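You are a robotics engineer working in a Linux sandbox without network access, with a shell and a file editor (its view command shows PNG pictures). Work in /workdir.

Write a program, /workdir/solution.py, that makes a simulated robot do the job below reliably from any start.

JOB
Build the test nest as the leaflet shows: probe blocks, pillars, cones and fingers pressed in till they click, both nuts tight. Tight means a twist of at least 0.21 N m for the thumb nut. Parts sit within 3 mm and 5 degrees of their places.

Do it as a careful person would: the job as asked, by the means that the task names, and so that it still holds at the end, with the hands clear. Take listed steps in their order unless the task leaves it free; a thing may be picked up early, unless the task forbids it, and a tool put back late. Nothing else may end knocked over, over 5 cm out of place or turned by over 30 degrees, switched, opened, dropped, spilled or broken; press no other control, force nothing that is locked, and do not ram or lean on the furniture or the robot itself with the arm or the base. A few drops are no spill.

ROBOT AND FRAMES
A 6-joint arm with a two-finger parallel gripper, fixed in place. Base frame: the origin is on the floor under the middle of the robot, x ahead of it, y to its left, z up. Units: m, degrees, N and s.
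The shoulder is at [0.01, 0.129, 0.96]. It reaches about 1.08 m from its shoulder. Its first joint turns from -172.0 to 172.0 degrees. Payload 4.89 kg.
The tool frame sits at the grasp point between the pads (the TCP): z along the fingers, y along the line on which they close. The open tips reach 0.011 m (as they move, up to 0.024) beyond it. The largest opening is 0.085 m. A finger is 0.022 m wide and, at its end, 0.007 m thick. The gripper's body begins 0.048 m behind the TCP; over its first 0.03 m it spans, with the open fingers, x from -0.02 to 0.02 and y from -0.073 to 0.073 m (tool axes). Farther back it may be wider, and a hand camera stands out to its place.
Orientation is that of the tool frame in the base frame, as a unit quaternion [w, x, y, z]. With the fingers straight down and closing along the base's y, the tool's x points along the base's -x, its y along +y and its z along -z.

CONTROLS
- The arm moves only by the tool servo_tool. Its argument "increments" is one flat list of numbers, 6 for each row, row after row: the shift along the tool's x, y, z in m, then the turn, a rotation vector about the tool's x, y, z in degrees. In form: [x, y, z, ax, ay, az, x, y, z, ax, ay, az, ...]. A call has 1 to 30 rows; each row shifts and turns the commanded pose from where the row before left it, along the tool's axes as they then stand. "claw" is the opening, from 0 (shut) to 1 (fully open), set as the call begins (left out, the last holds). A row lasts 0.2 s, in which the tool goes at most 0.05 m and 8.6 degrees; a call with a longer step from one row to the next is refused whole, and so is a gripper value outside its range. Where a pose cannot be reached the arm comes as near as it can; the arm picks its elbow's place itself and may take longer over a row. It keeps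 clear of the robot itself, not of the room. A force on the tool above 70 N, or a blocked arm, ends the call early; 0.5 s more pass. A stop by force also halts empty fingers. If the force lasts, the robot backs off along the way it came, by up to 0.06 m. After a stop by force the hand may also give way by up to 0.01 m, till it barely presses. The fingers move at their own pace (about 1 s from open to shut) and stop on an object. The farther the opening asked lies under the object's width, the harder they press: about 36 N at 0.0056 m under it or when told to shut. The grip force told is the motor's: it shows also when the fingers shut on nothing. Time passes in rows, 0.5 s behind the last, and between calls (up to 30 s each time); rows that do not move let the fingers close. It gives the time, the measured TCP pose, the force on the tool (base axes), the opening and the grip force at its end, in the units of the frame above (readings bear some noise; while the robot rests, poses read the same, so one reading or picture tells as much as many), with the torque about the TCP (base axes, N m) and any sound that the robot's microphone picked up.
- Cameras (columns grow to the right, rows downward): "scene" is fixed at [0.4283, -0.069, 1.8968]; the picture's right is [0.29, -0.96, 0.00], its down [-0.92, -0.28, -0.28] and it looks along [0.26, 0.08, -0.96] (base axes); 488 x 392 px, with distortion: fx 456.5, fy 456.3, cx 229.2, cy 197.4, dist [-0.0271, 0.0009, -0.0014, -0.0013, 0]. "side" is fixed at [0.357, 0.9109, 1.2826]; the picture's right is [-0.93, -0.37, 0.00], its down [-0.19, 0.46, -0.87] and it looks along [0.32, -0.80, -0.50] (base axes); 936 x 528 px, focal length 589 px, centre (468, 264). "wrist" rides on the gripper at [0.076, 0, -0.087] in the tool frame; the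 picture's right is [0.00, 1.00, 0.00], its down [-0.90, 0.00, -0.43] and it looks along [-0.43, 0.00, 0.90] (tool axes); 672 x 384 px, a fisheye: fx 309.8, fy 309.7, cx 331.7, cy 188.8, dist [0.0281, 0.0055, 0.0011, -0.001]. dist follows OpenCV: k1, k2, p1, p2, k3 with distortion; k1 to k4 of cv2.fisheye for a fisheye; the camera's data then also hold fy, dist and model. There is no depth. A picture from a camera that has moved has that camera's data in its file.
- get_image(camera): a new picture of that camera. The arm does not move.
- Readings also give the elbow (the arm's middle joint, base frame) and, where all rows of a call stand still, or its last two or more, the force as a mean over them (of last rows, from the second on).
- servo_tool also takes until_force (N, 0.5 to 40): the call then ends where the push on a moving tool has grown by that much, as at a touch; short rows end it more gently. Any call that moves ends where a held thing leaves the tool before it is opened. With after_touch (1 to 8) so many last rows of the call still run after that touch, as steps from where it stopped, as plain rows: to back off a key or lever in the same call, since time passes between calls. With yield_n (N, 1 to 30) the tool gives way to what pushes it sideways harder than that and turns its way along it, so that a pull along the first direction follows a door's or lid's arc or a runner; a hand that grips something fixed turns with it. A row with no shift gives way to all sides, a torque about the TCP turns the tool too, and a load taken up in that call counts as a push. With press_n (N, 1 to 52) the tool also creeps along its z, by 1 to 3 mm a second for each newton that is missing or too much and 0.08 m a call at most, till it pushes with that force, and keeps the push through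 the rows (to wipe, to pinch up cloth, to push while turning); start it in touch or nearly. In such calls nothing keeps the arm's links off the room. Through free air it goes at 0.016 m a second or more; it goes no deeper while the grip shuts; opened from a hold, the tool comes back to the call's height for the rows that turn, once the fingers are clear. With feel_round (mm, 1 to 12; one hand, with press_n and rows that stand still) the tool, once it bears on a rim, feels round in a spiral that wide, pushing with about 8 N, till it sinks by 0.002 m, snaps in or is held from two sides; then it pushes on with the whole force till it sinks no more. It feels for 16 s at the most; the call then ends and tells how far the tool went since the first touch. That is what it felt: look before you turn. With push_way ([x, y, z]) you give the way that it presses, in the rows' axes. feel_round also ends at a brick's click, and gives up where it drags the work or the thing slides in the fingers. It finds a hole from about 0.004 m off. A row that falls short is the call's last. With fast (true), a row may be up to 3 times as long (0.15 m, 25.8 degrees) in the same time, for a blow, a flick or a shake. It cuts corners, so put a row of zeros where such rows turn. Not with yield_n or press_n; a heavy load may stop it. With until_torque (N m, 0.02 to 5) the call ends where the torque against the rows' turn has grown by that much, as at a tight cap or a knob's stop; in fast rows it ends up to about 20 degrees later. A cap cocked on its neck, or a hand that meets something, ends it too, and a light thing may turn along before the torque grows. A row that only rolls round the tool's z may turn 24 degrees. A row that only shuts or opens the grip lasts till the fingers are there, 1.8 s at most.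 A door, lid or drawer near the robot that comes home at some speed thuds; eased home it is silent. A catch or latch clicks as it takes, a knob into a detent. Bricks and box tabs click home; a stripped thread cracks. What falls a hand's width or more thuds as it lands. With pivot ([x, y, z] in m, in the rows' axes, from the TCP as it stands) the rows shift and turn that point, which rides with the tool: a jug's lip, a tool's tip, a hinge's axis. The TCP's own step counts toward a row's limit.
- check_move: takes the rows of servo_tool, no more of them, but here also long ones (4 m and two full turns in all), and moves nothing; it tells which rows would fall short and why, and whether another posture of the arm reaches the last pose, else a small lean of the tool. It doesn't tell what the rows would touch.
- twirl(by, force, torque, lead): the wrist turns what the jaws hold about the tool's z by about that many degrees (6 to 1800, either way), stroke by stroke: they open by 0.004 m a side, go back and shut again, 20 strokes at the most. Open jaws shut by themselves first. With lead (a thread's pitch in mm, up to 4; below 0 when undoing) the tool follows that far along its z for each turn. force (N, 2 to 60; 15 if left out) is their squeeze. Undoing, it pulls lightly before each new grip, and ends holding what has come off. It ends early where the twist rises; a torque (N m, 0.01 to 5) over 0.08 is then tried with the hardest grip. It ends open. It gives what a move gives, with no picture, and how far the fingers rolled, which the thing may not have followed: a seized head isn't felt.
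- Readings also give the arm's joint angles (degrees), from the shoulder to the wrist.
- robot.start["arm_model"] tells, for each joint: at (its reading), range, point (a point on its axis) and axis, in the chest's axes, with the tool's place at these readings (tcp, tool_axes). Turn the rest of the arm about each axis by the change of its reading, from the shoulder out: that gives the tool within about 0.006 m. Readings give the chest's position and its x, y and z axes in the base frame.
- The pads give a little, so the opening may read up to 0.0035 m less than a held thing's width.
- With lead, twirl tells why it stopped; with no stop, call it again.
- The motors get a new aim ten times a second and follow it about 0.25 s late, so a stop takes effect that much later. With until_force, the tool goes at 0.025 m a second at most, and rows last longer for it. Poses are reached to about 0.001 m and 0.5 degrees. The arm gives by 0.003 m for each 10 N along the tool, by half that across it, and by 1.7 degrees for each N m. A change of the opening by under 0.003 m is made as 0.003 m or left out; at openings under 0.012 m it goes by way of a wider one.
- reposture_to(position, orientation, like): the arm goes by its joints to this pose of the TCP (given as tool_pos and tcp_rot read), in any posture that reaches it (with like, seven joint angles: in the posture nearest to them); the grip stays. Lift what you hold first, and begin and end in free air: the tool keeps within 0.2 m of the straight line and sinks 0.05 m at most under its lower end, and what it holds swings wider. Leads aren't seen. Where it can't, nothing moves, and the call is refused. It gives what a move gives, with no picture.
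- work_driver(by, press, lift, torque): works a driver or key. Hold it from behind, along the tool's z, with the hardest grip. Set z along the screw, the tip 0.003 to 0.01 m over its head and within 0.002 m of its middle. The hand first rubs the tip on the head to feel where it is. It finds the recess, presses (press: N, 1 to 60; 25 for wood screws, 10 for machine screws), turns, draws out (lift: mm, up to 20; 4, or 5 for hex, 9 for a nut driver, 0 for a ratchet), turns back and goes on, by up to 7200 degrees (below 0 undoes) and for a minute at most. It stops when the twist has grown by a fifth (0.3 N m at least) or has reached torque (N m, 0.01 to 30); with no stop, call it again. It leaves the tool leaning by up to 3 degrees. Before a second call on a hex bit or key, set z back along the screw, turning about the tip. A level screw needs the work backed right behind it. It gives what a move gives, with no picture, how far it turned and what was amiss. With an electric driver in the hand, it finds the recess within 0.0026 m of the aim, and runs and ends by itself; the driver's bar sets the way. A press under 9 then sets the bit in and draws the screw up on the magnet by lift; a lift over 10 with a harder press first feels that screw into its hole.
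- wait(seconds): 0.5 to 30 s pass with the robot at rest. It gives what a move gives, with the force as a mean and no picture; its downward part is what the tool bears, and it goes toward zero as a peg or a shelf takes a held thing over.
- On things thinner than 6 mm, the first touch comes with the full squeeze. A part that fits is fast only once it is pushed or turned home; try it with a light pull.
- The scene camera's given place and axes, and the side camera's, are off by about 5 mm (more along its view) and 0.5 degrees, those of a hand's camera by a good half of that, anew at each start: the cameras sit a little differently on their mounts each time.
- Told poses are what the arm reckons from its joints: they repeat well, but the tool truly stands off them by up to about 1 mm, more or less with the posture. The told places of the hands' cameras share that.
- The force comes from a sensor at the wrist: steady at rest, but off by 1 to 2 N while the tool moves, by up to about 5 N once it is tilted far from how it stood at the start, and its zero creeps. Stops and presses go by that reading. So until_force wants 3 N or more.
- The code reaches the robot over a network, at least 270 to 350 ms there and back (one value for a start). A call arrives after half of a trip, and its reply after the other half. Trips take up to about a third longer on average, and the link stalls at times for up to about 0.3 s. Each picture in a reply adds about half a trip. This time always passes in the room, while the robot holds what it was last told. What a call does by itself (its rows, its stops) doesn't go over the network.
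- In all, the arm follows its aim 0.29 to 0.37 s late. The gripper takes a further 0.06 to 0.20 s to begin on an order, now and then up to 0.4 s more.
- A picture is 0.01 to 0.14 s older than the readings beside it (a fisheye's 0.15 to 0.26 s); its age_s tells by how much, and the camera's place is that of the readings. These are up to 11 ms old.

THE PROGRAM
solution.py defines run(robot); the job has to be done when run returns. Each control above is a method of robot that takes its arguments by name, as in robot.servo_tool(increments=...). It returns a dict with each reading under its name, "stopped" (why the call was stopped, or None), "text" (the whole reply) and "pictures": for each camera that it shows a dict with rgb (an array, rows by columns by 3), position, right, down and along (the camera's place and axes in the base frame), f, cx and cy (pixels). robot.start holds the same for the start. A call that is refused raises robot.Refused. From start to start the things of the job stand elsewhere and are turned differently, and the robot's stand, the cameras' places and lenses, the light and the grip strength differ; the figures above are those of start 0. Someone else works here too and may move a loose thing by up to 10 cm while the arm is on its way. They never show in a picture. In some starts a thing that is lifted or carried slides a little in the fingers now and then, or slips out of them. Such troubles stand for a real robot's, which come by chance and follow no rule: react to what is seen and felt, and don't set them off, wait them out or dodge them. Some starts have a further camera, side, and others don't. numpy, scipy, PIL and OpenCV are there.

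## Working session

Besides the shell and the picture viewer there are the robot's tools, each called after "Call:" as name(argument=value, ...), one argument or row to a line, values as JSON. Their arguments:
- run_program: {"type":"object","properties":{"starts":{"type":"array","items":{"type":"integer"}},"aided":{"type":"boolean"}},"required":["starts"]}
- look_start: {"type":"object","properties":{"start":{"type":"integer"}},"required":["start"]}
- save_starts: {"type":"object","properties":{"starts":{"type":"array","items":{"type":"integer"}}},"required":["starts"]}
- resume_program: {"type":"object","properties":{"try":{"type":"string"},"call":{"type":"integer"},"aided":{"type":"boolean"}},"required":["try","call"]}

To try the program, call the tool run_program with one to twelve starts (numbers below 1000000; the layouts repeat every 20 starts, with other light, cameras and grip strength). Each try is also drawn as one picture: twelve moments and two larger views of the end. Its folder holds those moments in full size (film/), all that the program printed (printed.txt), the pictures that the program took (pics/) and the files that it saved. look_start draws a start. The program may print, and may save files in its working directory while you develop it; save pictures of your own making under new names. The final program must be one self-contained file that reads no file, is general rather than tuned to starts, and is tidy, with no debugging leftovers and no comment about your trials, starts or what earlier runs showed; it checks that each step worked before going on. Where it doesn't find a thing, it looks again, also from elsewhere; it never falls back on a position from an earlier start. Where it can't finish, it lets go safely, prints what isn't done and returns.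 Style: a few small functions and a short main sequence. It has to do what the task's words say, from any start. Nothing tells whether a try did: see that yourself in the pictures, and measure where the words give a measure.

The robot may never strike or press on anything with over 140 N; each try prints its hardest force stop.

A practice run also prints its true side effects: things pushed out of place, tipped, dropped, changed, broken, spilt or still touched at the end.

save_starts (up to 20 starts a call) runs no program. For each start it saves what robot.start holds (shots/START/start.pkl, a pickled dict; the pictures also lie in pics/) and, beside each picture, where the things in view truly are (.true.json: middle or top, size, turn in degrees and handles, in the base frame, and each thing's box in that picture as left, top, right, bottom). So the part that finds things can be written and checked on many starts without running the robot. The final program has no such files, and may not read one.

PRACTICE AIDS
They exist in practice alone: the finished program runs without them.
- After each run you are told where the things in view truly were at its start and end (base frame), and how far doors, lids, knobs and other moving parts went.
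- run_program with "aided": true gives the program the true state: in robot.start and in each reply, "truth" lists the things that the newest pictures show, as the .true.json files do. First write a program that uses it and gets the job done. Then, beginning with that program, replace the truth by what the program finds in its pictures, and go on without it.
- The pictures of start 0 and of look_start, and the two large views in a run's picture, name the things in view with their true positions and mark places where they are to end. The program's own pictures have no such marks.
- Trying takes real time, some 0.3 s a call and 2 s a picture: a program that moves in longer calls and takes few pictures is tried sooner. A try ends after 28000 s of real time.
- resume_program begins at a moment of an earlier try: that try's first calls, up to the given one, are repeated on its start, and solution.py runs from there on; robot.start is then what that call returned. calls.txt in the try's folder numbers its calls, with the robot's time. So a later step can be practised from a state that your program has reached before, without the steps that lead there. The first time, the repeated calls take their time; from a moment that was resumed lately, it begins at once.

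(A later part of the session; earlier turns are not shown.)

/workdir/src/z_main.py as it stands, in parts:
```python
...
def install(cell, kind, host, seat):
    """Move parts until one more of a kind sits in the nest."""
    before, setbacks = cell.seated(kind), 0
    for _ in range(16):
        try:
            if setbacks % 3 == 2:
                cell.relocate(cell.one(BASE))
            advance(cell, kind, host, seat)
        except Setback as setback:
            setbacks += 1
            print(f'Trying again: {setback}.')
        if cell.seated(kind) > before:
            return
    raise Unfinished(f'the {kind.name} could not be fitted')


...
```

Call:
run_program(
  starts=[41,46,47,48,49,51,52,53,54,55,56,58],
  aided=true,
)

```text
start 41: the program ran to its end; ended at 1347 s after 587 calls; force stops 0; side effects: none; picture: runs/017_start41/film.png
truly, at the start (base frame, m): nest base middle [0.645, 0.11, 0.8], turned 92.0 degrees; carrier plate middle [0.542, -0.202, 0.771], turned -73.0 degrees; reference board middle [0.715, -0.105, 0.764], turned -90.0 degrees; spacer sleeve middle [0.819, -0.232, 0.76], turned -13.0 degrees; spacer sleeve middle [0.769, 0.048, 0.76], turned -58.0 degrees; press bar middle [0.495, 0.125, 0.762], turned -94.0 degrees; red probe block middle [0.532, 0.602, 0.75], turned 168.0 degrees; blue probe block middle [0.447, 0.332, 0.749], turned 15.0 degrees; yellow probe block middle [0.727, 0.577, 0.752], turned -120.0 degrees; support pillar middle [0.809, 0.428, 0.747], turned 37.0 degrees; support pillar middle [0.529, 0.286, 0.747], turned -11.0 degrees; support pillar middle [0.455, 0.294, 0.747], turned 80.0 degrees; support pillar middle [0.459, 0.392, 0.747], turned 43.0 degrees; guide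 cone middle [0.454, 0.488, 0.746], turned -154.0 degrees; guide cone middle [0.474, 0.568, 0.746], turned -38.0 degrees; guide cone middle [0.791, 0.571, 0.746], turned -89.0 degrees
truly, at the end (base frame, m): nest base middle [0.645, 0.11, 0.8], turned 92.0 degrees; carrier plate middle [0.645, 0.11, 0.801], turned 92.0 degrees; reference board middle [0.715, -0.105, 0.764], turned -90.0 degrees; spacer sleeve middle [0.819, -0.232, 0.76], turned -13.0 degrees; spacer sleeve middle [0.769, 0.048, 0.76], turned -58.0 degrees; press bar middle [0.495, 0.125, 0.762], turned -94.0 degrees; red probe block middle [0.628, 0.069, 0.773], turned 92.0 degrees; blue probe block middle [0.673, 0.111, 0.773], turned 92.0 degrees; yellow probe block middle [0.621, 0.143, 0.773], turned -88.0 degrees; support pillar middle [0.59, 0.03, 0.769], turned -9.0 degrees; support pillar middle [0.706, 0.034, 0.769], turned -76.0 degrees; support pillar middle [0.584, 0.186, 0.769], turned 102.0 degrees; support pillar middle [0.7, 0.19, 0.769], turned 73.0 degrees; guide cone middle [0.618, 0.04, 0.8], turned 128.0 degrees; guide cone middle [0.585, 0.068, 0.8], turned 138.0 degrees; guide cone middle [0.549, 0.339, 0.762], turned 27.0 degrees
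step 10 end

start 46: the program ran to its end; ended at 1965 s after 721 calls; force stops 0; side effects: none; picture: runs/017_start46/film.png
truly, at the start (base frame, m): nest base middle [0.681, 0.105, 0.8], turned -86.0 degrees; carrier plate middle [0.537, -0.222, 0.771], turned -94.0 degrees; reference board middle [0.709, -0.184, 0.766], turned 95.0 degrees; spacer sleeve middle [0.607, -0.047, 0.76], turned -130.0 degrees; spacer sleeve middle [0.732, -0.071, 0.76], turned 151.0 degrees; press bar middle [0.484, 0.088, 0.762], turned -85.0 degrees; red probe block middle [0.82, 0.305, 0.75], turned -39.0 degrees; blue probe block middle [0.542, 0.518, 0.749], turned 78.0 degrees; yellow probe block middle [0.676, 0.553, 0.752], turned -55.0 degrees; support pillar middle [0.45, 0.446, 0.747], turned -138.0 degrees; support pillar middle [0.766, 0.34, 0.747], turned -99.0 degrees; support pillar middle [0.486, 0.51, 0.747], turned 143.0 degrees; support pillar middle [0.544, 0.048, 0.747], turned 19.0 degrees; guide cone middle [0.82, 0.403, 0.746], turned 131.0 degrees; guide cone middle [0.609, 0.518, 0.746], turned 113.0 degrees; guide cone middle [0.45, 0.405, 0.746], turned 167.0 degrees
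truly, at the end (base frame, m): nest base middle [0.68, 0.105, 0.8], turned -86.0 degrees; carrier plate middle [0.681, 0.105, 0.801], turned -86.0 degrees; reference board middle [0.682, 0.105, 0.802], turned -86.0 degrees; spacer sleeve middle [0.674, 0.203, 0.814], turned -81.0 degrees; spacer sleeve middle [0.688, 0.008, 0.814], turned 176.0 degrees; press bar middle [0.681, 0.105, 0.84], turned -86.0 degrees; red probe block middle [0.696, 0.147, 0.773], turned 94.0 degrees; blue probe block middle [0.653, 0.104, 0.773], turned 94.0 degrees; yellow probe block middle [0.705, 0.073, 0.773], turned 94.0 degrees; support pillar middle [0.733, 0.187, 0.769], turned -105.0 degrees; support pillar middle [0.628, 0.024, 0.769], turned -63.0 degrees; support pillar middle [0.617, 0.179, 0.769], turned 93.0 degrees; support pillar middle [0.744, 0.032, 0.769], turned 140.0 degrees; guide cone middle [0.74, 0.149, 0.8], turned 134.0 degrees; guide cone middle [0.706, 0.176, 0.8], turned 121.0 degrees; guide cone middle [0.623, 0.061, 0.8], turned 62.0 degrees
step 19 end

start 47: the program ran to its end; ended at 2011 s after 728 calls; force stops 0; side effects: none; picture: runs/017_start47/film.png
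truly, at the start (base frame, m): nest base middle [0.655, -0.02, 0.8], turned -90.0 degrees; carrier plate middle [0.544, -0.299, 0.771], turned 88.0 degrees; reference board middle [0.734, -0.285, 0.764], turned -91.0 degrees; spacer sleeve middle [0.837, -0.511, 0.76], turned 8.0 degrees; spacer sleeve middle [0.778, -0.372, 0.749], turned -93.0 degrees; press bar middle [0.5, -0.02, 0.762], turned -90.0 degrees; red probe block middle [0.716, 0.387, 0.753], turned 75.0 degrees; blue probe block middle [0.495, 0.121, 0.749], turned -11.0 degrees; yellow probe block middle [0.665, 0.133, 0.754], turned -6.0 degrees; support pillar middle [0.79, 0.26, 0.747], turned -36.0 degrees; support pillar middle [0.544, 0.038, 0.747], turned -162.0 degrees; support pillar middle [0.447, -0.077, 0.747], turned 100.0 degrees; support pillar middle [0.453, 0.012, 0.747], turned 136.0 degrees; guide cone middle [0.543, 0.45, 0.746], turned -79.0 degrees; guide cone middle [0.59, 0.119, 0.746], turned 148.0 degrees; guide cone middle [0.775, 0.1, 0.746], turned -133.0 degrees
truly, at the end (base frame, m): nest base middle [0.655, -0.02, 0.8], turned -90.0 degrees; carrier plate middle [0.655, -0.021, 0.801], turned -90.0 degrees; reference board middle [0.655, -0.021, 0.802], turned -91.0 degrees; spacer sleeve middle [0.655, 0.077, 0.814], turned 23.0 degrees; spacer sleeve middle [0.655, -0.118, 0.814], turned 112.0 degrees; press bar middle [0.655, -0.02, 0.839], turned -90.0 degrees; red probe block middle [0.673, 0.02, 0.773], turned 90.0 degrees; blue probe block middle [0.627, -0.02, 0.773], turned 90.0 degrees; yellow probe block middle [0.677, -0.054, 0.773], turned -90.0 degrees; support pillar middle [0.597, -0.098, 0.769], turned 7.0 degrees; support pillar middle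 [0.713, 0.058, 0.769], turned 41.0 degrees; support pillar middle [0.713, -0.098, 0.769], turned 69.0 degrees; support pillar middle [0.597, 0.058, 0.769], turned 77.0 degrees; guide cone middle [0.625, -0.09, 0.8], turned 14.0 degrees; guide cone middle [0.685, 0.048, 0.8], turned 152.0 degrees; guide cone middle [0.717, 0.019, 0.8], turned 67.0 degrees
step 19 end

start 48: the program ran to its end; ended at 1019 s after 465 calls; force stops 0; side effects: none; picture: runs/017_start48/film.png
truly, at the start (base frame, m): nest base middle [0.589, 0.123, 0.8], turned -93.0 degrees; carrier plate middle [0.5, -0.13, 0.771], turned -90.0 degrees; reference board middle [0.661, -0.122, 0.764], turned -84.0 degrees; spacer sleeve middle [0.542, -0.353, 0.76], turned 3.0 degrees; spacer sleeve middle [0.65, -0.238, 0.76], turned -71.0 degrees; press bar middle [0.442, 0.17, 0.762], turned -75.0 degrees; red probe block middle [0.4, 0.455, 0.75], turned -48.0 degrees; blue probe block middle [0.584, 0.574, 0.749], turned -142.0 degrees; yellow probe block middle [0.787, 0.37, 0.752], turned 47.0 degrees; support pillar middle [0.397, 0.346, 0.747], turned -121.0 degrees; support pillar middle [0.438, 0.581, 0.747], turned 166.0 degrees; support pillar middle [0.762, 0.398, 0.747], turned -38.0 degrees; support pillar middle [0.703, 0.279, 0.747], turned -63.0 degrees; guide cone middle [0.508, 0.555, 0.746], turned 6.0 degrees; guide cone middle [0.448, 0.537, 0.746], turned 19.0 degrees; guide cone middle [0.732, 0.121, 0.746], turned 41.0 degrees
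truly, at the end (base frame, m): nest base middle [0.584, 0.12, 0.8], turned -90.0 degrees; carrier plate middle [0.593, 0.123, 0.859], turned -86.0 degrees; reference board middle [0.661, -0.122, 0.764], turned -84.0 degrees; spacer sleeve middle [0.542, -0.353, 0.76], turned 3.0 degrees; spacer sleeve middle [0.65, -0.238, 0.76], turned -71.0 degrees; press bar middle [0.442, 0.17, 0.762], turned -75.0 degrees; red probe block middle [0.603, 0.16, 0.773], turned 90.0 degrees; blue probe block middle [0.556, 0.12, 0.773], turned 90.0 degrees; yellow probe block middle [0.606, 0.086, 0.773], turned -90.0 degrees; support pillar middle [0.526, 0.042, 0.769], turned 142.0 degrees; support pillar middle [0.526, 0.199, 0.775], turned 103.0 degrees; support pillar middle [0.642, 0.042, 0.769], turned 68.0 degrees; support pillar middle [0.643, 0.198, 0.769], turned -46.0 degrees; guide cone middle [0.508, 0.555, 0.746], turned 6.0 degrees; guide cone middle [0.448, 0.537, 0.746], turned 19.0 degrees; guide cone middle [0.732, 0.121, 0.746], turned 41.0 degrees
step 7 end

start 49: the program ran to its end; ended at 1793 s after 618 calls; force stops 0; side effects: none; picture: runs/017_start49/film.png
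truly, at the start (base frame, m): nest base middle [0.781, -0.052, 0.8], turned -88.0 degrees; carrier plate middle [0.627, -0.34, 0.771], turned -92.0 degrees; reference board middle [0.785, -0.27, 0.764], turned -90.0 degrees; spacer sleeve middle [0.69, -0.484, 0.76], turned 151.0 degrees; spacer sleeve middle [0.929, -0.444, 0.76], turned -176.0 degrees; press bar middle [0.546, 0.008, 0.758], turned -94.0 degrees; red probe block middle [0.765, 0.441, 0.75], turned -147.0 degrees; blue probe block middle [0.619, 0.111, 0.749], turned 6.0 degrees; yellow probe block middle [0.657, -0.01, 0.752], turned -124.0 degrees; support pillar middle [0.531, 0.218, 0.747], turned 74.0 degrees; support pillar middle [0.619, 0.39, 0.747], turned 106.0 degrees; support pillar middle [0.837, 0.381, 0.747], turned -60.0 degrees; support pillar middle [0.61, -0.14, 0.747], turned -124.0 degrees; guide cone middle [0.86, 0.241, 0.746], turned -50.0 degrees; guide cone middle [0.69, 0.416, 0.746], turned 133.0 degrees; guide cone middle [0.7, 0.096, 0.746], turned -167.0 degrees
truly, at the end (base frame, m): nest base middle [0.781, -0.052, 0.8], turned -88.0 degrees; carrier plate middle [0.781, -0.052, 0.801], turned -89.0 degrees; reference board middle [0.781, -0.051, 0.802], turned -88.0 degrees; spacer sleeve middle [0.784, -0.15, 0.814], turned -141.0 degrees; spacer sleeve middle [0.778, 0.046, 0.814], turned -173.0 degrees; press bar middle [0.781, -0.052, 0.839], turned -89.0 degrees; red probe block middle [0.798, -0.011, 0.773], turned 92.0 degrees; blue probe block middle [0.753, -0.052, 0.773], turned 92.0 degrees; yellow probe block middle [0.804, -0.085, 0.773], turned 92.0 degrees; support pillar middle [0.72, 0.025, 0.769], turned 96.0 degrees; support pillar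 middle [0.836, 0.028, 0.769], turned 52.0 degrees; support pillar middle [0.725, -0.131, 0.769], turned 155.0 degrees; support pillar middle [0.841, -0.128, 0.769], turned -93.0 degrees; guide cone middle [0.841, -0.01, 0.8], turned 110.0 degrees; guide cone middle [0.809, 0.018, 0.8], turned 1.0 degrees; guide cone middle [0.72, -0.093, 0.8], turned -167.0 degrees
step 19 end

start 51: the program ran to its end; ended at 1622 s after 696 calls; force stops 0; side effects: nest cone1 on the floor; picture: runs/017_start51/film.png
truly, at the start (base frame, m): nest base middle [0.805, -0.07, 0.8], turned -90.0 degrees; carrier plate middle [0.638, -0.332, 0.771], turned -71.0 degrees; reference board middle [0.829, -0.286, 0.764], turned -73.0 degrees; spacer sleeve middle [0.895, -0.598, 0.76], turned 129.0 degrees; spacer sleeve middle [0.793, -0.525, 0.76], turned 53.0 degrees; press bar middle [0.674, -0.076, 0.762], turned 92.0 degrees; red probe block middle [0.741, 0.343, 0.75], turned 31.0 degrees; blue probe block middle [0.811, 0.372, 0.749], turned 171.0 degrees; yellow probe block middle [0.596, 0.036, 0.752], turned -148.0 degrees; support pillar middle [0.607, 0.138, 0.747], turned 126.0 degrees; support pillar middle [0.581, 0.078, 0.747], turned 57.0 degrees; support pillar middle [0.92, 0.145, 0.747], turned 175.0 degrees; support pillar middle [0.907, -0.111, 0.747], turned 82.0 degrees; guide cone middle [0.588, 0.253, 0.746], turned -172.0 degrees; guide cone middle [0.604, 0.167, 0.746], turned -98.0 degrees; guide cone middle [0.95, 0.221, 0.746], turned 67.0 degrees
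truly, at the end (base frame, m): nest base middle [0.804, -0.07, 0.8], turned -90.0 degrees; carrier plate middle [0.805, -0.07, 0.801], turned -90.0 degrees; reference board middle [0.829, -0.286, 0.764], turned -73.0 degrees; spacer sleeve middle [0.895, -0.598, 0.76], turned 129.0 degrees; spacer sleeve middle [0.793, -0.525, 0.76], turned 53.0 degrees; press bar middle [0.674, -0.076, 0.762], turned 92.0 degrees; red probe block middle [0.823, -0.03, 0.773], turned 90.0 degrees; blue probe block middle [0.776, -0.071, 0.773], turned 90.0 degrees; yellow probe block middle [0.827, -0.105, 0.773], turned 90.0 degrees; support pillar middle [0.863, -0.148, 0.769], turned -2.0 degrees; support pillar middle [0.862, 0.008, 0.769], turned 74.0 degrees; support pillar middle [0.747, -0.149, 0.769], turned -78.0 degrees; support pillar middle [0.746, 0.007, 0.769], turned 106.0 degrees; guide cone middle [0.866, -0.03, 0.8], turned 96.0 degrees; guide cone middle [0.648, 0.564, 0.006], turned 136.0 degrees; thumb nut middle [0.666, -0.557, 0.747], turned 2.0 degrees
step 11 end

start 52: the program ran to its end; ended at 1820 s after 659 calls; force stops 0; side effects: none; picture: runs/017_start52/film.png
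truly, at the start (base frame, m): nest base middle [0.734, 0.061, 0.8], turned -75.0 degrees; carrier plate middle [0.578, -0.226, 0.771], turned -89.0 degrees; reference board middle [0.758, -0.155, 0.764], turned -88.0 degrees; spacer sleeve middle [0.73, -0.378, 0.76], turned 148.0 degrees; spacer sleeve middle [0.557, -0.084, 0.76], turned 104.0 degrees; press bar middle [0.546, 0.098, 0.762], turned -91.0 degrees; red probe block middle [0.837, 0.333, 0.75], turned 51.0 degrees; blue probe block middle [0.501, 0.357, 0.749], turned -88.0 degrees; yellow probe block middle [0.728, 0.234, 0.754], turned 7.0 degrees; support pillar middle [0.579, 0.492, 0.747], turned 115.0 degrees; support pillar middle [0.503, 0.445, 0.747], turned -21.0 degrees; support pillar middle [0.8, 0.47, 0.747], turned -74.0 degrees; support pillar middle [0.679, 0.526, 0.747], turned -50.0 degrees; guide cone middle [0.594, 0.209, 0.746], turned 16.0 degrees; guide cone middle [0.771, 0.538, 0.746], turned 170.0 degrees; guide cone middle [0.839, 0.261, 0.746], turned -1.0 degrees
truly, at the end (base frame, m): nest base middle [0.734, 0.061, 0.8], turned -74.0 degrees; carrier plate middle [0.734, 0.06, 0.801], turned -74.0 degrees; reference board middle [0.735, 0.061, 0.802], turned -73.0 degrees; spacer sleeve middle [0.761, -0.034, 0.814], turned -149.0 degrees; spacer sleeve middle [0.707, 0.155, 0.814], turned 163.0 degrees; press bar middle [0.734, 0.06, 0.84], turned -74.0 degrees; red probe block middle [0.741, 0.104, 0.773], turned 106.0 degrees; blue probe block middle [0.707, 0.053, 0.773], turned 106.0 degrees; yellow probe block middle [0.764, 0.034, 0.773], turned 106.0 degrees; support pillar middle [0.699, -0.03, 0.769], turned -27.0 degrees; support pillar middle [0.769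, 0.151, 0.769], turned 67.0 degrees; support pillar middle [0.657, 0.12, 0.769], turned -118.0 degrees; support pillar middle [0.811, 0.001, 0.769], turned -83.0 degrees; guide cone middle [0.783, 0.115, 0.8], turned 100.0 degrees; guide cone middle [0.686, 0.005, 0.8], turned 75.0 degrees; guide cone middle [0.724, -0.014, 0.8], turned 48.0 degrees
step 19 end

start 53: the program ran to its end; ended at 2160 s after 817 calls; force stops 0; side effects: none; picture: runs/017_start53/film.png
truly, at the start (base frame, m): nest base middle [0.698, -0.086, 0.8], turned -93.0 degrees; carrier plate middle [0.595, -0.355, 0.771], turned -90.0 degrees; reference board middle [0.766, -0.311, 0.764], turned -72.0 degrees; spacer sleeve middle [0.792, -0.42, 0.768], turned 155.0 degrees; spacer sleeve middle [0.497, -0.271, 0.76], turned 106.0 degrees; press bar middle [0.535, -0.098, 0.761], turned -99.0 degrees; red probe block middle [0.822, 0.085, 0.75], turned 113.0 degrees; blue probe block middle [0.884, 0.238, 0.749], turned 172.0 degrees; yellow probe block middle [0.685, 0.14, 0.767], turned -90.0 degrees; support pillar middle [0.729, 0.087, 0.747], turned -15.0 degrees; support pillar middle [0.599, 0.061, 0.747], turned -132.0 degrees; support pillar middle [0.852, 0.165, 0.747], turned -1.0 degrees; support pillar middle [0.645, 0.332, 0.747], turned 163.0 degrees; guide cone middle [0.9, 0.297, 0.746], turned -41.0 degrees; guide cone middle [0.486, 0.267, 0.746], turned 108.0 degrees; guide cone middle [0.497, 0.184, 0.746], turned 113.0 degrees
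truly, at the end (base frame, m): nest base middle [0.695, -0.085, 0.8], turned -92.0 degrees; carrier plate middle [0.695, -0.085, 0.801], turned -92.0 degrees; reference board middle [0.695, -0.085, 0.802], turned -92.0 degrees; spacer sleeve middle [0.698, 0.013, 0.814], turned -143.0 degrees; spacer sleeve middle [0.693, -0.183, 0.814], turned 149.0 degrees; press bar middle [0.694, -0.085, 0.84], turned -92.0 degrees; red probe block middle [0.714, -0.046, 0.773], turned 88.0 degrees; blue probe block middle [0.667, -0.085, 0.773], turned 88.0 degrees; yellow probe block middle [0.716, -0.12, 0.773], turned -92.0 degrees; support pillar middle [0.639, -0.006, 0.769], turned 76.0 degrees; support pillar middle [0.755, -0.009, 0.769], turned -52.0 degrees; support pillar middle [0.635, -0.161, 0.769], turned 169.0 degrees; guide cone middle [0.727, -0.017, 0.8], turned 122.0 degrees; guide cone middle [0.632, -0.124, 0.8], turned 61.0 degrees; guide cone middle [0.663, -0.153, 0.8], turned 74.0 degrees; guide cone middle [0.758, -0.047, 0.8], turned -175.0 degrees
step 19 end

start 54: the program ran to its end; ended at 2039 s after 727 calls; force stops 0; side effects: none; picture: runs/017_start54/film.png
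truly, at the start (base frame, m): nest base middle [0.778, 0.047, 0.8], turned 89.0 degrees; carrier plate middle [0.629, -0.224, 0.771], turned -86.0 degrees; reference board middle [0.792, -0.199, 0.763], turned 178.0 degrees; spacer sleeve middle [0.66, -0.369, 0.76], turned 31.0 degrees; spacer sleeve middle [0.923, -0.274, 0.76], turned 93.0 degrees; press bar middle [0.636, 0.053, 0.762], turned -99.0 degrees; red probe block middle [0.55, 0.218, 0.75], turned 61.0 degrees; blue probe block middle [0.541, 0.134, 0.749], turned -36.0 degrees; yellow probe block middle [0.735, 0.29, 0.767], turned -90.0 degrees; support pillar middle [0.564, 0.47, 0.747], turned 27.0 degrees; support pillar middle [0.648, 0.535, 0.747], turned 135.0 degrees; support pillar middle [0.762, 0.226, 0.747], turned -79.0 degrees; support pillar middle [0.891, 0.179, 0.747], turned -63.0 degrees; guide cone middle [0.548, 0.37, 0.746], turned -64.0 degrees; guide cone middle [0.621, 0.189, 0.746], turned 179.0 degrees; guide cone middle [0.68, 0.201, 0.746], turned 70.0 degrees
truly, at the end (base frame, m): nest base middle [0.778, 0.047, 0.8], turned 89.0 degrees; carrier plate middle [0.779, 0.047, 0.801], turned 89.0 degrees; reference board middle [0.779, 0.048, 0.802], turned 89.0 degrees; spacer sleeve middle [0.781, 0.145, 0.814], turned 113.0 degrees; spacer sleeve middle [0.776, -0.051, 0.813], turned 168.0 degrees; press bar middle [0.778, 0.046, 0.839], turned -91.0 degrees; red probe block middle [0.759, 0.007, 0.773], turned 89.0 degrees; blue probe block middle [0.806, 0.046, 0.773], turned 89.0 degrees; yellow probe block middle [0.757, 0.081, 0.773], turned -91.0 degrees; support pillar middle [0.838, 0.123, 0.769], turned -111.0 degrees; support pillar middle [0.722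, 0.126, 0.769], turned 77.0 degrees; support pillar middle [0.718, -0.03, 0.769], turned 171.0 degrees; support pillar middle [0.834, -0.033, 0.769], turned 164.0 degrees; guide cone middle [0.841, 0.086, 0.8], turned 72.0 degrees; guide cone middle [0.747, -0.021, 0.8], turned -35.0 degrees; guide cone middle [0.716, 0.009, 0.8], turned 100.0 degrees
step 19 end

start 55: the program ran to its end; ended at 2030 s after 781 calls; force stops 0; side effects: none; picture: runs/017_start55/film.png
truly, at the start (base frame, m): nest base middle [0.655, 0.08, 0.8], turned -90.0 degrees; carrier plate middle [0.509, -0.332, 0.769], turned 101.0 degrees; reference board middle [0.693, -0.138, 0.764], turned -37.0 degrees; spacer sleeve middle [0.869, -0.16, 0.76], turned 0.0 degrees; spacer sleeve middle [0.819, -0.37, 0.76], turned -42.0 degrees; press bar middle [0.443, 0.113, 0.746], turned -93.0 degrees; red probe block middle [0.429, 0.35, 0.75], turned 162.0 degrees; blue probe block middle [0.787, 0.248, 0.749], turned 13.0 degrees; yellow probe block middle [0.773, 0.417, 0.752], turned -112.0 degrees; support pillar middle [0.504, 0.227, 0.747], turned 49.0 degrees; support pillar middle [0.581, 0.222, 0.747], turned 101.0 degrees; support pillar middle [0.787, 0.38, 0.747], turned 141.0 degrees; support pillar middle [0.552, 0.488, 0.747], turned 23.0 degrees; guide cone middle [0.468, 0.5, 0.746], turned 77.0 degrees; guide cone middle [0.786, 0.19, 0.746], turned 134.0 degrees; guide cone middle [0.442, 0.402, 0.746], turned -167.0 degrees
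truly, at the end (base frame, m): nest base middle [0.655, 0.08, 0.8], turned -90.0 degrees; carrier plate middle [0.655, 0.079, 0.801], turned -90.0 degrees; reference board middle [0.656, 0.08, 0.802], turned -90.0 degrees; spacer sleeve middle [0.655, -0.018, 0.814], turned 22.0 degrees; spacer sleeve middle [0.655, 0.177, 0.814], turned 21.0 degrees; press bar middle [0.655, 0.08, 0.84], turned -90.0 degrees; red probe block middle [0.673, 0.12, 0.773], turned 90.0 degrees; blue probe block middle [0.627, 0.08, 0.773], turned 90.0 degrees; yellow probe block middle [0.677, 0.046, 0.773], turned -90.0 degrees; support pillar middle [0.597, 0.002, 0.769], turned -102.0 degrees; support pillar middle [0.713, 0.158, 0.769], turned -43.0 degrees; support pillar middle [0.713, 0.002, 0.769], turned -86.0 degrees; support pillar middle [0.597, 0.158, 0.769], turned 79.0 degrees; guide cone middle [0.625, 0.01, 0.8], turned -8.0 degrees; guide cone middle [0.717, 0.119, 0.8], turned 121.0 degrees; guide cone middle [0.685, 0.148, 0.8], turned 35.0 degrees
step 19 end

start 56: the program ran to its end; ended at 985 s after 459 calls; force stops 0; side effects: none; picture: runs/017_start56/film.png
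truly, at the start (base frame, m): nest base middle [0.67, 0.119, 0.8], turned -96.0 degrees; carrier plate middle [0.508, -0.167, 0.771], turned -93.0 degrees; reference board middle [0.708, -0.09, 0.764], turned -85.0 degrees; spacer sleeve middle [0.863, -0.187, 0.76], turned -75.0 degrees; spacer sleeve middle [0.885, -0.137, 0.76], turned -148.0 degrees; press bar middle [0.5, 0.13, 0.762], turned -90.0 degrees; red probe block middle [0.601, 0.582, 0.75], turned -8.0 degrees; blue probe block middle [0.493, 0.566, 0.749], turned -108.0 degrees; yellow probe block middle [0.77, 0.298, 0.752], turned 11.0 degrees; support pillar middle [0.789, 0.492, 0.747], turned -96.0 degrees; support pillar middle [0.555, 0.578, 0.747], turned 43.0 degrees; support pillar middle [0.442, 0.121, 0.747], turned 122.0 degrees; support pillar middle [0.43, 0.366, 0.747], turned -84.0 degrees; guide cone middle [0.552, 0.2, 0.746], turned -161.0 degrees; guide cone middle [0.548, 0.24, 0.746], turned -30.0 degrees; guide cone middle [0.811, 0.497, 0.746], turned 42.0 degrees
truly, at the end (base frame, m): nest base middle [0.665, 0.123, 0.8], turned -98.0 degrees; carrier plate middle [0.677, 0.118, 0.858], turned -105.0 degrees; reference board middle [0.708, -0.09, 0.764], turned -85.0 degrees; spacer sleeve middle [0.863, -0.187, 0.76], turned -75.0 degrees; spacer sleeve middle [0.885, -0.137, 0.76], turned -148.0 degrees; press bar middle [0.5, 0.13, 0.762], turned -90.0 degrees; red probe block middle [0.689, 0.16, 0.773], turned 82.0 degrees; blue probe block middle [0.638, 0.127, 0.773], turned 82.0 degrees; yellow probe block middle [0.682, 0.087, 0.773], turned 82.0 degrees; support pillar middle [0.619, 0.209, 0.77], turned 64.0 degrees; support pillar middle [0.734, 0.192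, 0.769], turned 73.0 degrees; support pillar middle [0.711, 0.038, 0.769], turned -67.0 degrees; support pillar middle [0.596, 0.054, 0.77], turned -113.0 degrees; guide cone middle [0.552, 0.2, 0.746], turned -161.0 degrees; guide cone middle [0.548, 0.24, 0.746], turned -30.0 degrees; guide cone middle [0.811, 0.497, 0.746], turned 42.0 degrees
step 7 end

start 58: the program ran to its end; ended at 1979 s after 695 calls; force stops 0; side effects: none; picture: runs/017_start58/film.png
truly, at the start (base frame, m): nest base middle [0.616, 0.078, 0.8], turned -85.0 degrees; carrier plate middle [0.488, -0.209, 0.771], turned -86.0 degrees; reference board middle [0.659, -0.136, 0.764], turned -82.0 degrees; spacer sleeve middle [0.902, -0.268, 0.76], turned 5.0 degrees; spacer sleeve middle [0.553, -0.371, 0.76], turned 103.0 degrees; press bar middle [0.408, 0.042, 0.755], turned 92.0 degrees; red probe block middle [0.78, 0.329, 0.75], turned -5.0 degrees; blue probe block middle [0.434, 0.462, 0.767], turned -139.0 degrees; yellow probe block middle [0.479, 0.585, 0.752], turned -119.0 degrees; support pillar middle [0.375, 0.49, 0.747], turned 132.0 degrees; support pillar middle [0.515, 0.511, 0.747], turned 126.0 degrees; support pillar middle [0.405, 0.219, 0.747], turned 60.0 degrees; support pillar middle [0.698, 0.234, 0.747], turned -173.0 degrees; guide cone middle [0.756, 0.411, 0.746], turned 48.0 degrees; guide cone middle [0.499, -0.034, 0.746], turned -154.0 degrees; guide cone middle [0.453, 0.206, 0.746], turned -15.0 degrees
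truly, at the end (base frame, m): nest base middle [0.616, 0.078, 0.8], turned -85.0 degrees; carrier plate middle [0.616, 0.078, 0.801], turned -85.0 degrees; reference board middle [0.616, 0.078, 0.802], turned -85.0 degrees; spacer sleeve middle [0.624, -0.019, 0.814], turned -32.0 degrees; spacer sleeve middle [0.608, 0.176, 0.814], turned 177.0 degrees; press bar middle [0.615, 0.079, 0.839], turned -85.0 degrees; red probe block middle [0.63, 0.12, 0.773], turned 95.0 degrees; blue probe block middle [0.588, 0.076, 0.773], turned 95.0 degrees; yellow probe block middle [0.64, 0.046, 0.773], turned -85.0 degrees; support pillar middle [0.551, 0.151, 0.769], turned 102.0 degrees; support pillar middle [0.667, 0.161, 0.769], turned 59.0 degrees; support pillar middle [0.564, -0.004, 0.769], turned -67.0 degrees; support pillar middle [0.68, 0.005, 0.769], turned -82.0 degrees; guide cone middle [0.592, 0.007, 0.8], turned 4.0 degrees; guide cone middle [0.558, 0.033, 0.8], turned 91.0 degrees; guide cone middle [0.674, 0.123, 0.8], turned 103.0 degrees
step 19 end
```

```bash
cd /workdir; rm -rf /tmp/src_bak3; cp -r src /tmp/src_bak3; for s in 41 46 47 48 49 51 52 53 54 55 56 58; do echo "== $s"; grep -E "^(STEP|Trying|Looking|Stopped|The test|END|  track|  survey)" runs/017_start$s/out.txt | awk '/^STEP/{st=$2; next} {print st": "$0}' | cut -c1-130 | sed 's/Trying again: //' | head -30; done
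```

```text
== 41
:   survey p26 mount [-0.3 -0.5 -0.7  0.   0.3  0. ] 
3: the arm was stopped on its way: stopped in row 6: the held thing left the tool; the commanded pose is now the mea
4: the arm was stopped on its way: stopped in row 10: the held thing left the tool; the commanded pose is now the me
7: the carrier plate did not go down.
8: the arm was stopped on its way: stopped in row 11: the held thing left the tool; the commanded pose is now the me
8:   track holder [ 1.4 -1.1  0.  -0.   0.   0.1]
8: no free way leads there.
8:   track holder [ 2.  -1.3  0.  -0.   0.   0.1]
10: no free way leads there.
10: no free way leads there.
10: no free way leads there.
10: no free way leads there.
10: no free way leads there.
10: no free way leads there.
10: no free way leads there.
10: no free way leads there.
10: no free way leads there.
10: no free way leads there.
10: no free way leads there.
10: no free way leads there.
10: no free way leads there.
10: no free way leads there.
10: no free way leads there.
10: no free way leads there.
10: Stopped: the cone could not be fitted. Not fitted: cone, cone, board, sleeve, sleeve, press bar, thumb nut, thumb nut, finger,
10: END step 10 t1347 real2026 cpu119 end
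== 46
:   survey p26 mount [-1.9 -1.7  2.6 -0.3  0.1  0. ] 
6:   survey p82 mount [-1.9 -1.7  2.6 -0.3  0.1  0. ] 
7: the carrier plate did not go down.
19: The test nest is built.
19: END step 19 t1964 real3910 cpu131 end
== 47
:   survey p26 mount [ 2.2  1.7 -3.5 -0.3  0.2  0.2] 
6:   survey p83 mount [ 2.2  1.7 -3.5 -0.3  0.2  0.2] 
19: The test nest is built.
19: END step 19 t2011 real3752 cpu141 end
== 48
:   survey p26 mount [-0.3  1.6 -2.5 -0.1  0.6 -0.1] 
1: the arm was stopped on its way: stopped in row 20: the held thing left the tool; the commanded pose is now the me
7:   survey p92 mount [-0.3  1.6 -2.5 -0.1  0.6 -0.1] 
7: the carrier plate did not go down.
7:   survey p110 mount [-0.3  1.6 -2.5 -0.1  0.6 -0.1] 
7:   survey p128 mount [-0.3  1.6 -2.5 -0.1  0.6 -0.1] 
7:   survey p146 mount [-0.3  1.6 -2.5 -0.1  0.6 -0.1] 
7: Stopped: no carrier plate can be taken. Not fitted: carrier plate, cone, cone, cone, cone, board, sleeve, sleeve, press bar, th
7: END step 7 t1018 real1621 cpu126 end
== 49
:   survey p26 mount [-0.3 -2.8 -1.8 -0.2  0.2  0.1] 
8:   track holder [ 3.4 -0.9 -0.   0.   0.   0.5]
10:   track holder [ 1.5  0.1 -0.   0.   0.   0.2]
19: The test nest is built.
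19: END step 19 t1793 real3333 cpu110 end
== 51
:   survey p26 mount [ 3.6 -2.7 -2.8  0.3  0.1  0. ] 
4: the arm was stopped on its way: stopped in row 4: the held thing left the tool; the commanded pose is now the mea
6: the fingers shut to 0.0 mm on the pillar.
11:   survey p140 mount [ 3.6 -2.7 -2.8  0.3  0.1  0. ] 
11:   survey p160 mount [ 3.6 -2.7 -2.8  0.3  0.1  0. ] 
11:   survey p194 mount [ 3.6 -2.7 -2.8  0.3  0.1  0. ] 
11:   track base [-1.5  3.1  0.  -0.  -0.   0.1]
11: Stopped: no cone can be taken. Not fitted: cone, board, sleeve, sleeve, press bar, thumb nut, thumb nut, finger, finger.
11: END step 11 t1621 real2414 cpu231 end
== 52
:   survey p26 mount [ 0.2 -0.  -5.3 -0.2  0.   0. ] 
3: the fingers shut to 0.0 mm on the pillar.
16: the fingers stopped 8 mm short of the thumb nut.
19: The test nest is built.
19: END step 19 t1819 real3432 cpu119 end
== 53
:   survey p26 mount [ 0.4 -2.5  5.7  0.3  0.2  0.1] 
0: the arm was stopped on its way: stopped in row 7: the held thing left the tool; the commanded pose is now the mea
0: the arm was stopped on its way: stopped in row 23: the held thing left the tool; the commanded pose is now the me
0: the arm was stopped on its way: stopped in row 2: the held thing left the tool; the commanded pose is now the mea
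2: the arm was stopped on its way: stopped in row 8: the held thing left the tool; the commanded pose is now the mea
2: the arm was stopped on its way: stopped in row 22: the held thing left the tool; the commanded pose is now the me
2: the blue block did not click.
5: the arm was stopped on its way: stopped in row 13: the held thing left the tool; the commanded pose is now the me
6:   survey p115 mount [ 0.4 -2.5  5.7  0.3  0.2  0.1] 
19: The test nest is built.
19: END step 19 t2159 real4014 cpu180 end
== 54
:   survey p26 mount [1.8 0.7 0.1 0.2 0.1 0.2] 
7: the carrier plate did not go down.
7: the carrier plate did not go down.
15: the press bar did not go down.
19: The test nest is built.
19: END step 19 t2039 real3981 cpu107 end
== 55
:   survey p26 mount [ 1.  -0.9  1.3 -0.1  0.2  0. ] 
13: the sleeve did not go down.
14: the sleeve did not go down.
15: the press bar did not go down.
16: the fingers stopped 6 mm short of the thumb nut.
16: the fingers shut to 0.0 mm on the thumb nut.
19: The test nest is built.
19: END step 19 t2029 real3816 cpu119 end
== 56
:   survey p26 mount [ 1.1  0.  -2.2 -0.3  0.4  0.1] 
5:   track holder [ 2.3 -2.1 -0.   0.   0.  -0.7]
7: the carrier plate did not go down.
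7:   survey p86 mount [ 1.1  0.  -2.2 -0.3  0.4  0.1] 
7: the carrier plate did not go down.
7:   survey p106 mount [ 1.1  0.  -2.2 -0.3  0.4  0.1] 
7:   survey p124 mount [ 1.1  0.  -2.2 -0.3  0.4  0.1] 
7:   survey p142 mount [ 1.1  0.  -2.2 -0.3  0.4  0.1] 
7: Stopped: no carrier plate can be taken. Not fitted: carrier plate, cone, cone, cone, cone, board, sleeve, sleeve, press bar, th
7: END step 7 t984 real1570 cpu127 end
== 58
:   survey p26 mount [-0.3 -1.7  1.8 -0.2  0.   0.1] 
10:   track holder [ 3.  -0.4 -0.   0.   0.   0.3]
13: the sleeve did not go down.
16: the fingers stopped 7 mm short of the thumb nut.
16: the fingers shut to 0.0 mm on the thumb nut.
19: The test nest is built.
19: END step 19 t1978 real3672 cpu126 end
```

```bash
cd /workdir; cat lg.py; python lg.py 017_start48 7 8 -v | grep -v "^    [a-z]" | cut -c1-260 | head -70
```

```text
"""lg.py RUN [from_step [to_step]] [-q (no calls) | -v (all calls)]"""
import sys,re,glob
a=[x for x in sys.argv[1:] if x[0]!='-']; q='-q' in sys.argv; v='-v' in sys.argv
lo=int(a[1]) if len(a)>1 else -1; hi=int(a[2]) if len(a)>2 else 99
for f in sorted(glob.glob(f'/workdir/runs/{a[0]}*/out.txt')):
    print('==',f.split('/')[-2]); st=-1; seen=''
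    for l in open(f):
        l=l.rstrip()
        if l.startswith('STEP'): st=int(l.split()[1])
        if not lo<=st<=hi and not l.startswith('END'): continue
        if l.startswith(('  File','    ~','    ^','Traceback')): continue
        m=re.search(r'hardest press of base, trunk or arm so far: \d+ N( \| stops so far: \d+)?|stops so far: \d+',l)
        if m:
            l=l.replace(m.group(0),'' if m.group(0)==seen else 'HIT stopped '+m.group(0)[-28:]); seen=m.group(0)
        l=re.sub(r'(stopped in row \d+: [^|]*?) *(\|.*)? \1',r'\1 \2',l).replace('the tool went since the first touch','went')
        if re.match(r'   [.-] c\d',l):
            if not v and "'until_force': 5" in l and ' n11 ' in l and 'stopped' not in l: continue
            if q: continue
            if not v and not re.search(r"until|press|stopped|heard|'claw': 0.0|by",l): continue
            if not v and "'claw': 0.0" in l and ' o0.0' in l and 'stopped' not in l: continue
        l=re.sub(r'mean force: \[.*?\]','',l); l=re.sub(r'; the commanded pose (is now the measured one|now lies on the row.*?got)','',l)
        l=l.replace('the force on the tool changed by as much as was asked','TOUCH').replace('stopped in row','r').replace('np.float64','').replace("'",'').replace('it sank and bears again, or is held from two sides','SANK')
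        if not v: l=re.sub(r' M\[.*?\]','',l)
        print(re.sub(r' +',' ',l)[:260])
== 017_start48
STEP 7 carrier plate c282 t668 real1022 cpu59
 - c283 t670 n3 {claw: 0.0} p[526.8 48. 832.6] F[0.6, 0.1, -0.8] M[-0.02, 0.08, -0.01] o0.0 
 - c284 t673 n9 p[ 469.7 -187.2 892.7] F[0.0, 0.9, -1.9] M[-0.04, 0.04, 0.02] o0.0 
 - c286 t676 n4 p[ 556.5 -163.9 892.1] F[-0.9, 0.1, -1.7] M[0.06, -0.1, -0.02] o0.0 
 inspect p71 carrier plate [ 500.7 -131. 758.3] tilt0 yaw-90 sc0.70 -> carrier plate [ 500.6 -131.1 759.1] tilt0 yaw-90 sc0.77
 truth carrier plate [-0.6 1.1 1. ] tilt 0 size [0.22, 0.146, 0.03]
 move carrier plate lower_on goal [-0. 0. 25.] up1.0 w37 worth1.00 short4.5 spread5 pick tilt0 cam0.0 slant0 at [ 446.3 -130.8 778.9]
 - c288 t679 n3 {claw: 44.0} p[ 556.5 -163.9 892.2] F[-0.9, 0.0, -1.3] M[0.06, -0.1, -0.02] o44.4 
 . c289 t681 n5 p[ 446.1 -130.3 811.6] F[1.3, -0.6, -0.1] M[0.08, 0.2, 0.02] o44.4
 - c290 t685 n11 {until_force: 5} p[ 446.3 -131.3 779.9] F[1.2, 0.2, 0.3] M[-0.05, 0.16, 0.03] o44.4 r 11: TOUCH 
 . c291 t686 n1 p[ 446.3 -131.2 781.1] F[1.5, 0.1, -0.7] M[-0.02, 0.2, 0.01] o44.4
 - c292 t688 n3 {claw: 0.0} p[ 445.8 -131.1 781.1] F[-0.8, 0.7, -0.1] M[-0.01, 0.47, 0.01] o36.8 
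 . c293 t690 n2 p[ 445.9 -131. 800.2] F[0.7, -0.3, -4.5] M[0.04, 0.33, 0.0] o36.8
 . c294 t696 n23 p[534.9 124.9 899.4] F[0.4, 0.2, -4.3] M[0.0, 0.32, 0.02] o36.8
 aim p72 held [-0.6 0.7 1.3 0. 0.1 -0. ] sc0.28>0.65 T [535.9 124.6 812.1]
 truth carrier plate [0.9 1.4 1.6] tilt 0 size [0.22, 0.146, 0.03]
 . c296 t697 n1 p[535.7 124.7 888.7] F[0.8, -0.4, -4.0] M[0.07, 0.34, 0.02] o36.8
 - c297 t699 n25 {until_force: 5} p[535.7 124.6 883.3] F[1.2, -0.2, -3.3] M[-0.16, 0.35, -0.01] o36.8 r 5: TOUCH 
 - c298 t704 n2 {press_n: 10, feel_round: 4} p[533.4 124.3 867.9] F[0.1, 0.3, -1.3] M[-0.08, 0.19, -0.05] o36.8 r 2: SANK | went: [-0.0021, -0.0006, -0.0137] | r 2: SANK
 . c299 t705 n1 p[533.5 124.1 869.2] F[1.1, 0.2, -3.6] M[-0.08, 0.38, 0.0] o36.8
 - c300 t707 n21 {until_force: 12} p[533.4 124.4 863.4] F[1.3, 1.7, -2.3] M[-0.28, 0.19, 0.0] o36.8 r 5: TOUCH 
 . c301 t708 n1 p[533.5 124.3 864.7] F[0.2, 0.9, -2.2] M[-0.25, 0.26, -0.03] o36.8
 - c302 t710 n19 {until_force: 12} p[533.6 124.3 862.8] F[1.6, 1.9, -5.5] M[-0.1, 0.43, 0.03] o36.8 r 4: TOUCH 
 . c303 t711 n1 p[534.5 124. 864.5] F[0.2, -0.3, -4.3] M[0.04, 0.41, 0.07] o36.8
 - c304 t713 n19 {until_force: 12} p[534.2 124.2 863. ] F[0.6, 0.8, -3.3] M[-0.11, 0.39, 0.04] o37.1 r 4: TOUCH 
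 . c305 t714 n1 p[534.7 124.4 864.5] F[1.7, 0.3, -4.6] M[0.02, 0.49, -0.01] o36.8
 - c306 t716 n18 {until_force: 12} p[534.5 124.2 864. ] F[0.8, 1.5, -1.5] M[-0.16, 0.2, -0.02] o37.1 r 4: TOUCH 
 . c307 t717 n1 p[535.1 124.2 865. ] F[1.4, 1.1, -2.9] M[-0.13, 0.3, 0.02] o37.1
 - c308 t718 n18 {until_force: 12} p[535.1 124.2 864.6] F[2.1, 0.7, -2.8] M[0.0, 0.38, -0.08] o37.1 r 4: TOUCH 
 . c309 t720 n2 p[535.7 125.2 893.2] F[0.0, 1.7, -19.5] M[0.17, 0.74, 0.0] o37.1
 - c310 t722 n23 p[531.4 111.9 924.2] F[1.6, 0.0, -0.5] M[0.01, 0.21, 0.01] o0.0 r 3: the held thing left the tool 
 - c311 t724 n3 {claw: 0.0} p[531.4 111.8 924.2] F[1.7, 0.0, -0.6] M[0.02, 0.22, 0.0] o0.0 
 - c312 t726 n5 p[550.2 55.5 903.6] F[0.5, -0.6, -1.4] M[0.15, 0.08, 0.0] o0.0 
 - c314 t728 n4 p[637.5 72.7 902. ] F[-0.2, -0.2, -1.0] M[0.05, 0.02, -0.02] o0.0 
 inspect p74 carrier plate [585.4 109.6 769. ] tilt0 yaw-93 sc0.77 -> None (carrier plate [682.1 197.5 755.8] tilt0 yaw-176 sc0.04)
 - c316 t732 n3 {claw: 0.0} p[637.4 72.6 902.1] F[0.1, -0.4, -1.0] M[0.07, 0.05, -0.01] o0.0 
 - c317 t736 n14 p[485.8 500.2 964.5] F[0.6, -1.3, -0.5] M[0.21, 0.1, -0.01] o0.0 
 - c319 t739 n7 p[492.6 300.5 964.1] F[-0.2, -0.3, -0.9] M[0.05, 0.03, 0.0] o0.0 
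 - c321 t742 n7 p[495.3 96.9 964.7] F[0.5, 0.3, -1.1] M[-0.03, 0.1, 0.02] o0.0 
 - c323 t745 n7 p[ 483.2 -130.8 963.9] F[0.8, 0.4, -1.2] M[-0.01, 0.16, 0.03] o0.0 
 - c325 t748 n7 p[ 471.1 -352.3 962.8] F[0.2, -0.2, -0.7] M[0.06, 0.07, 0.0] o0.0 
 - c327 t751 n7 p[ 458.3 -565.5 964.1] F[0.6, -0.1, -0.6] M[0.05, 0.1, 0.02] o0.0 
 - c329 t754 n6 p[ 622.4 -565.2 964.3] F[-0.2, -0.5, 0.1] M[0.05, -0.01, -0.02] o0.0 
 - c331 t757 n7 p[ 633.1 -356.3 964.9] F[0.3, -1.2, -0.7] M[0.2, 0.08, 0.0] o0.0 
 - c333 t760 n8 p[ 665.6 -129.4 964.6] F[0.8, -0.5, -1.5] M[0.12, 0.15, 0.01] o0.0 
 - c335 t763 n7 p[674. 93.9 964.5] F[0.5, -1.0, -1.0] M[0.17, 0.08, -0.03] o0.0 
 - c337 t766 n7 p[675.8 318.1 963.5] F[1.1, -0.2, -0.9] M[0.03, 0.17, 0.0] o0.0 
 - c339 t769 n7 p[674.7 513.6 963.6] F[1.1, -0.4, -1.4] M[0.1, 0.21, 0.0] o0.0 
 - c341 t773 n11 p[812.1 483.7 964.5] F[-0.1, -0.6, 0.0] M[0.08, -0.01, -0.03] o0.0 
 - c343 t776 n7 p[803.3 274.4 963.6] F[1.0, -0.6, -1.0] M[0.12, 0.14, 0.03] o0.0 
 - c345 t779 n7 p[791.1 66.5 963.3] F[0.2, -0.1, -0.1] M[0.0, 0.03, 0.0] o0.0 
 - c347 t782 n7 p[ 782. -137.3 965. ] F[0.1, 0.7, 0.2] M[-0.14, 0.05, -0.05] o0.0 
 - c349 t784 n7 p[ 773.8 -338.6 963.9] F[-0.1, 0.1, 0.3] M[-0.05, 0.0, -0.02] o0.0 
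 - c351 t788 n8 p[ 764.3 -517.7 965.1] F[0.4, 0.1, 0.6] M[-0.03, 0.11, -0.03] o0.0 
 survey p92 mount [-0.3 1.6 -2.5 -0.1 0.6 -0.1]
 base [590. 122.3 750.5] tilt0 yaw-93 sc0.71
 holder [556.5 408.9 747.5] tilt0 yaw-90 sc0.83
 leaflet [886.3 106.2 871.4] tilt0 yaw-88 sc0.90
 red block [609.9 161.3 771.5] tilt0 yaw-3 sc1.00
 yellow block [610.3 87.2 771.5] tilt0 yaw-93 sc1.00
 blue block [562. 123.6 771.5] tilt0 yaw87 sc1.00
 pillar [651.7 197.3 773.5] tilt0 yaw-153 sc1.00
 pillar [644.1 41.5 773.5] tilt0 yaw-33 sc1.00
 pillar [535.9 203. 773.5] tilt0 yaw-3 sc1.00
 pillar [528.2 47.2 773.5] tilt0 yaw27 sc1.00
 board [ 662. -122.7 755.6] tilt1 yaw-84 sc0.77
 press bar [443.8 169.8 760.6] tilt0 yaw-75 sc0.64
 thumb nut [ 550.4 -307.6 747.7] tilt8 yaw-1 sc0.89
 thumb nut [ 805.6 -258.1 748.8] tilt8 yaw0 sc0.74
```

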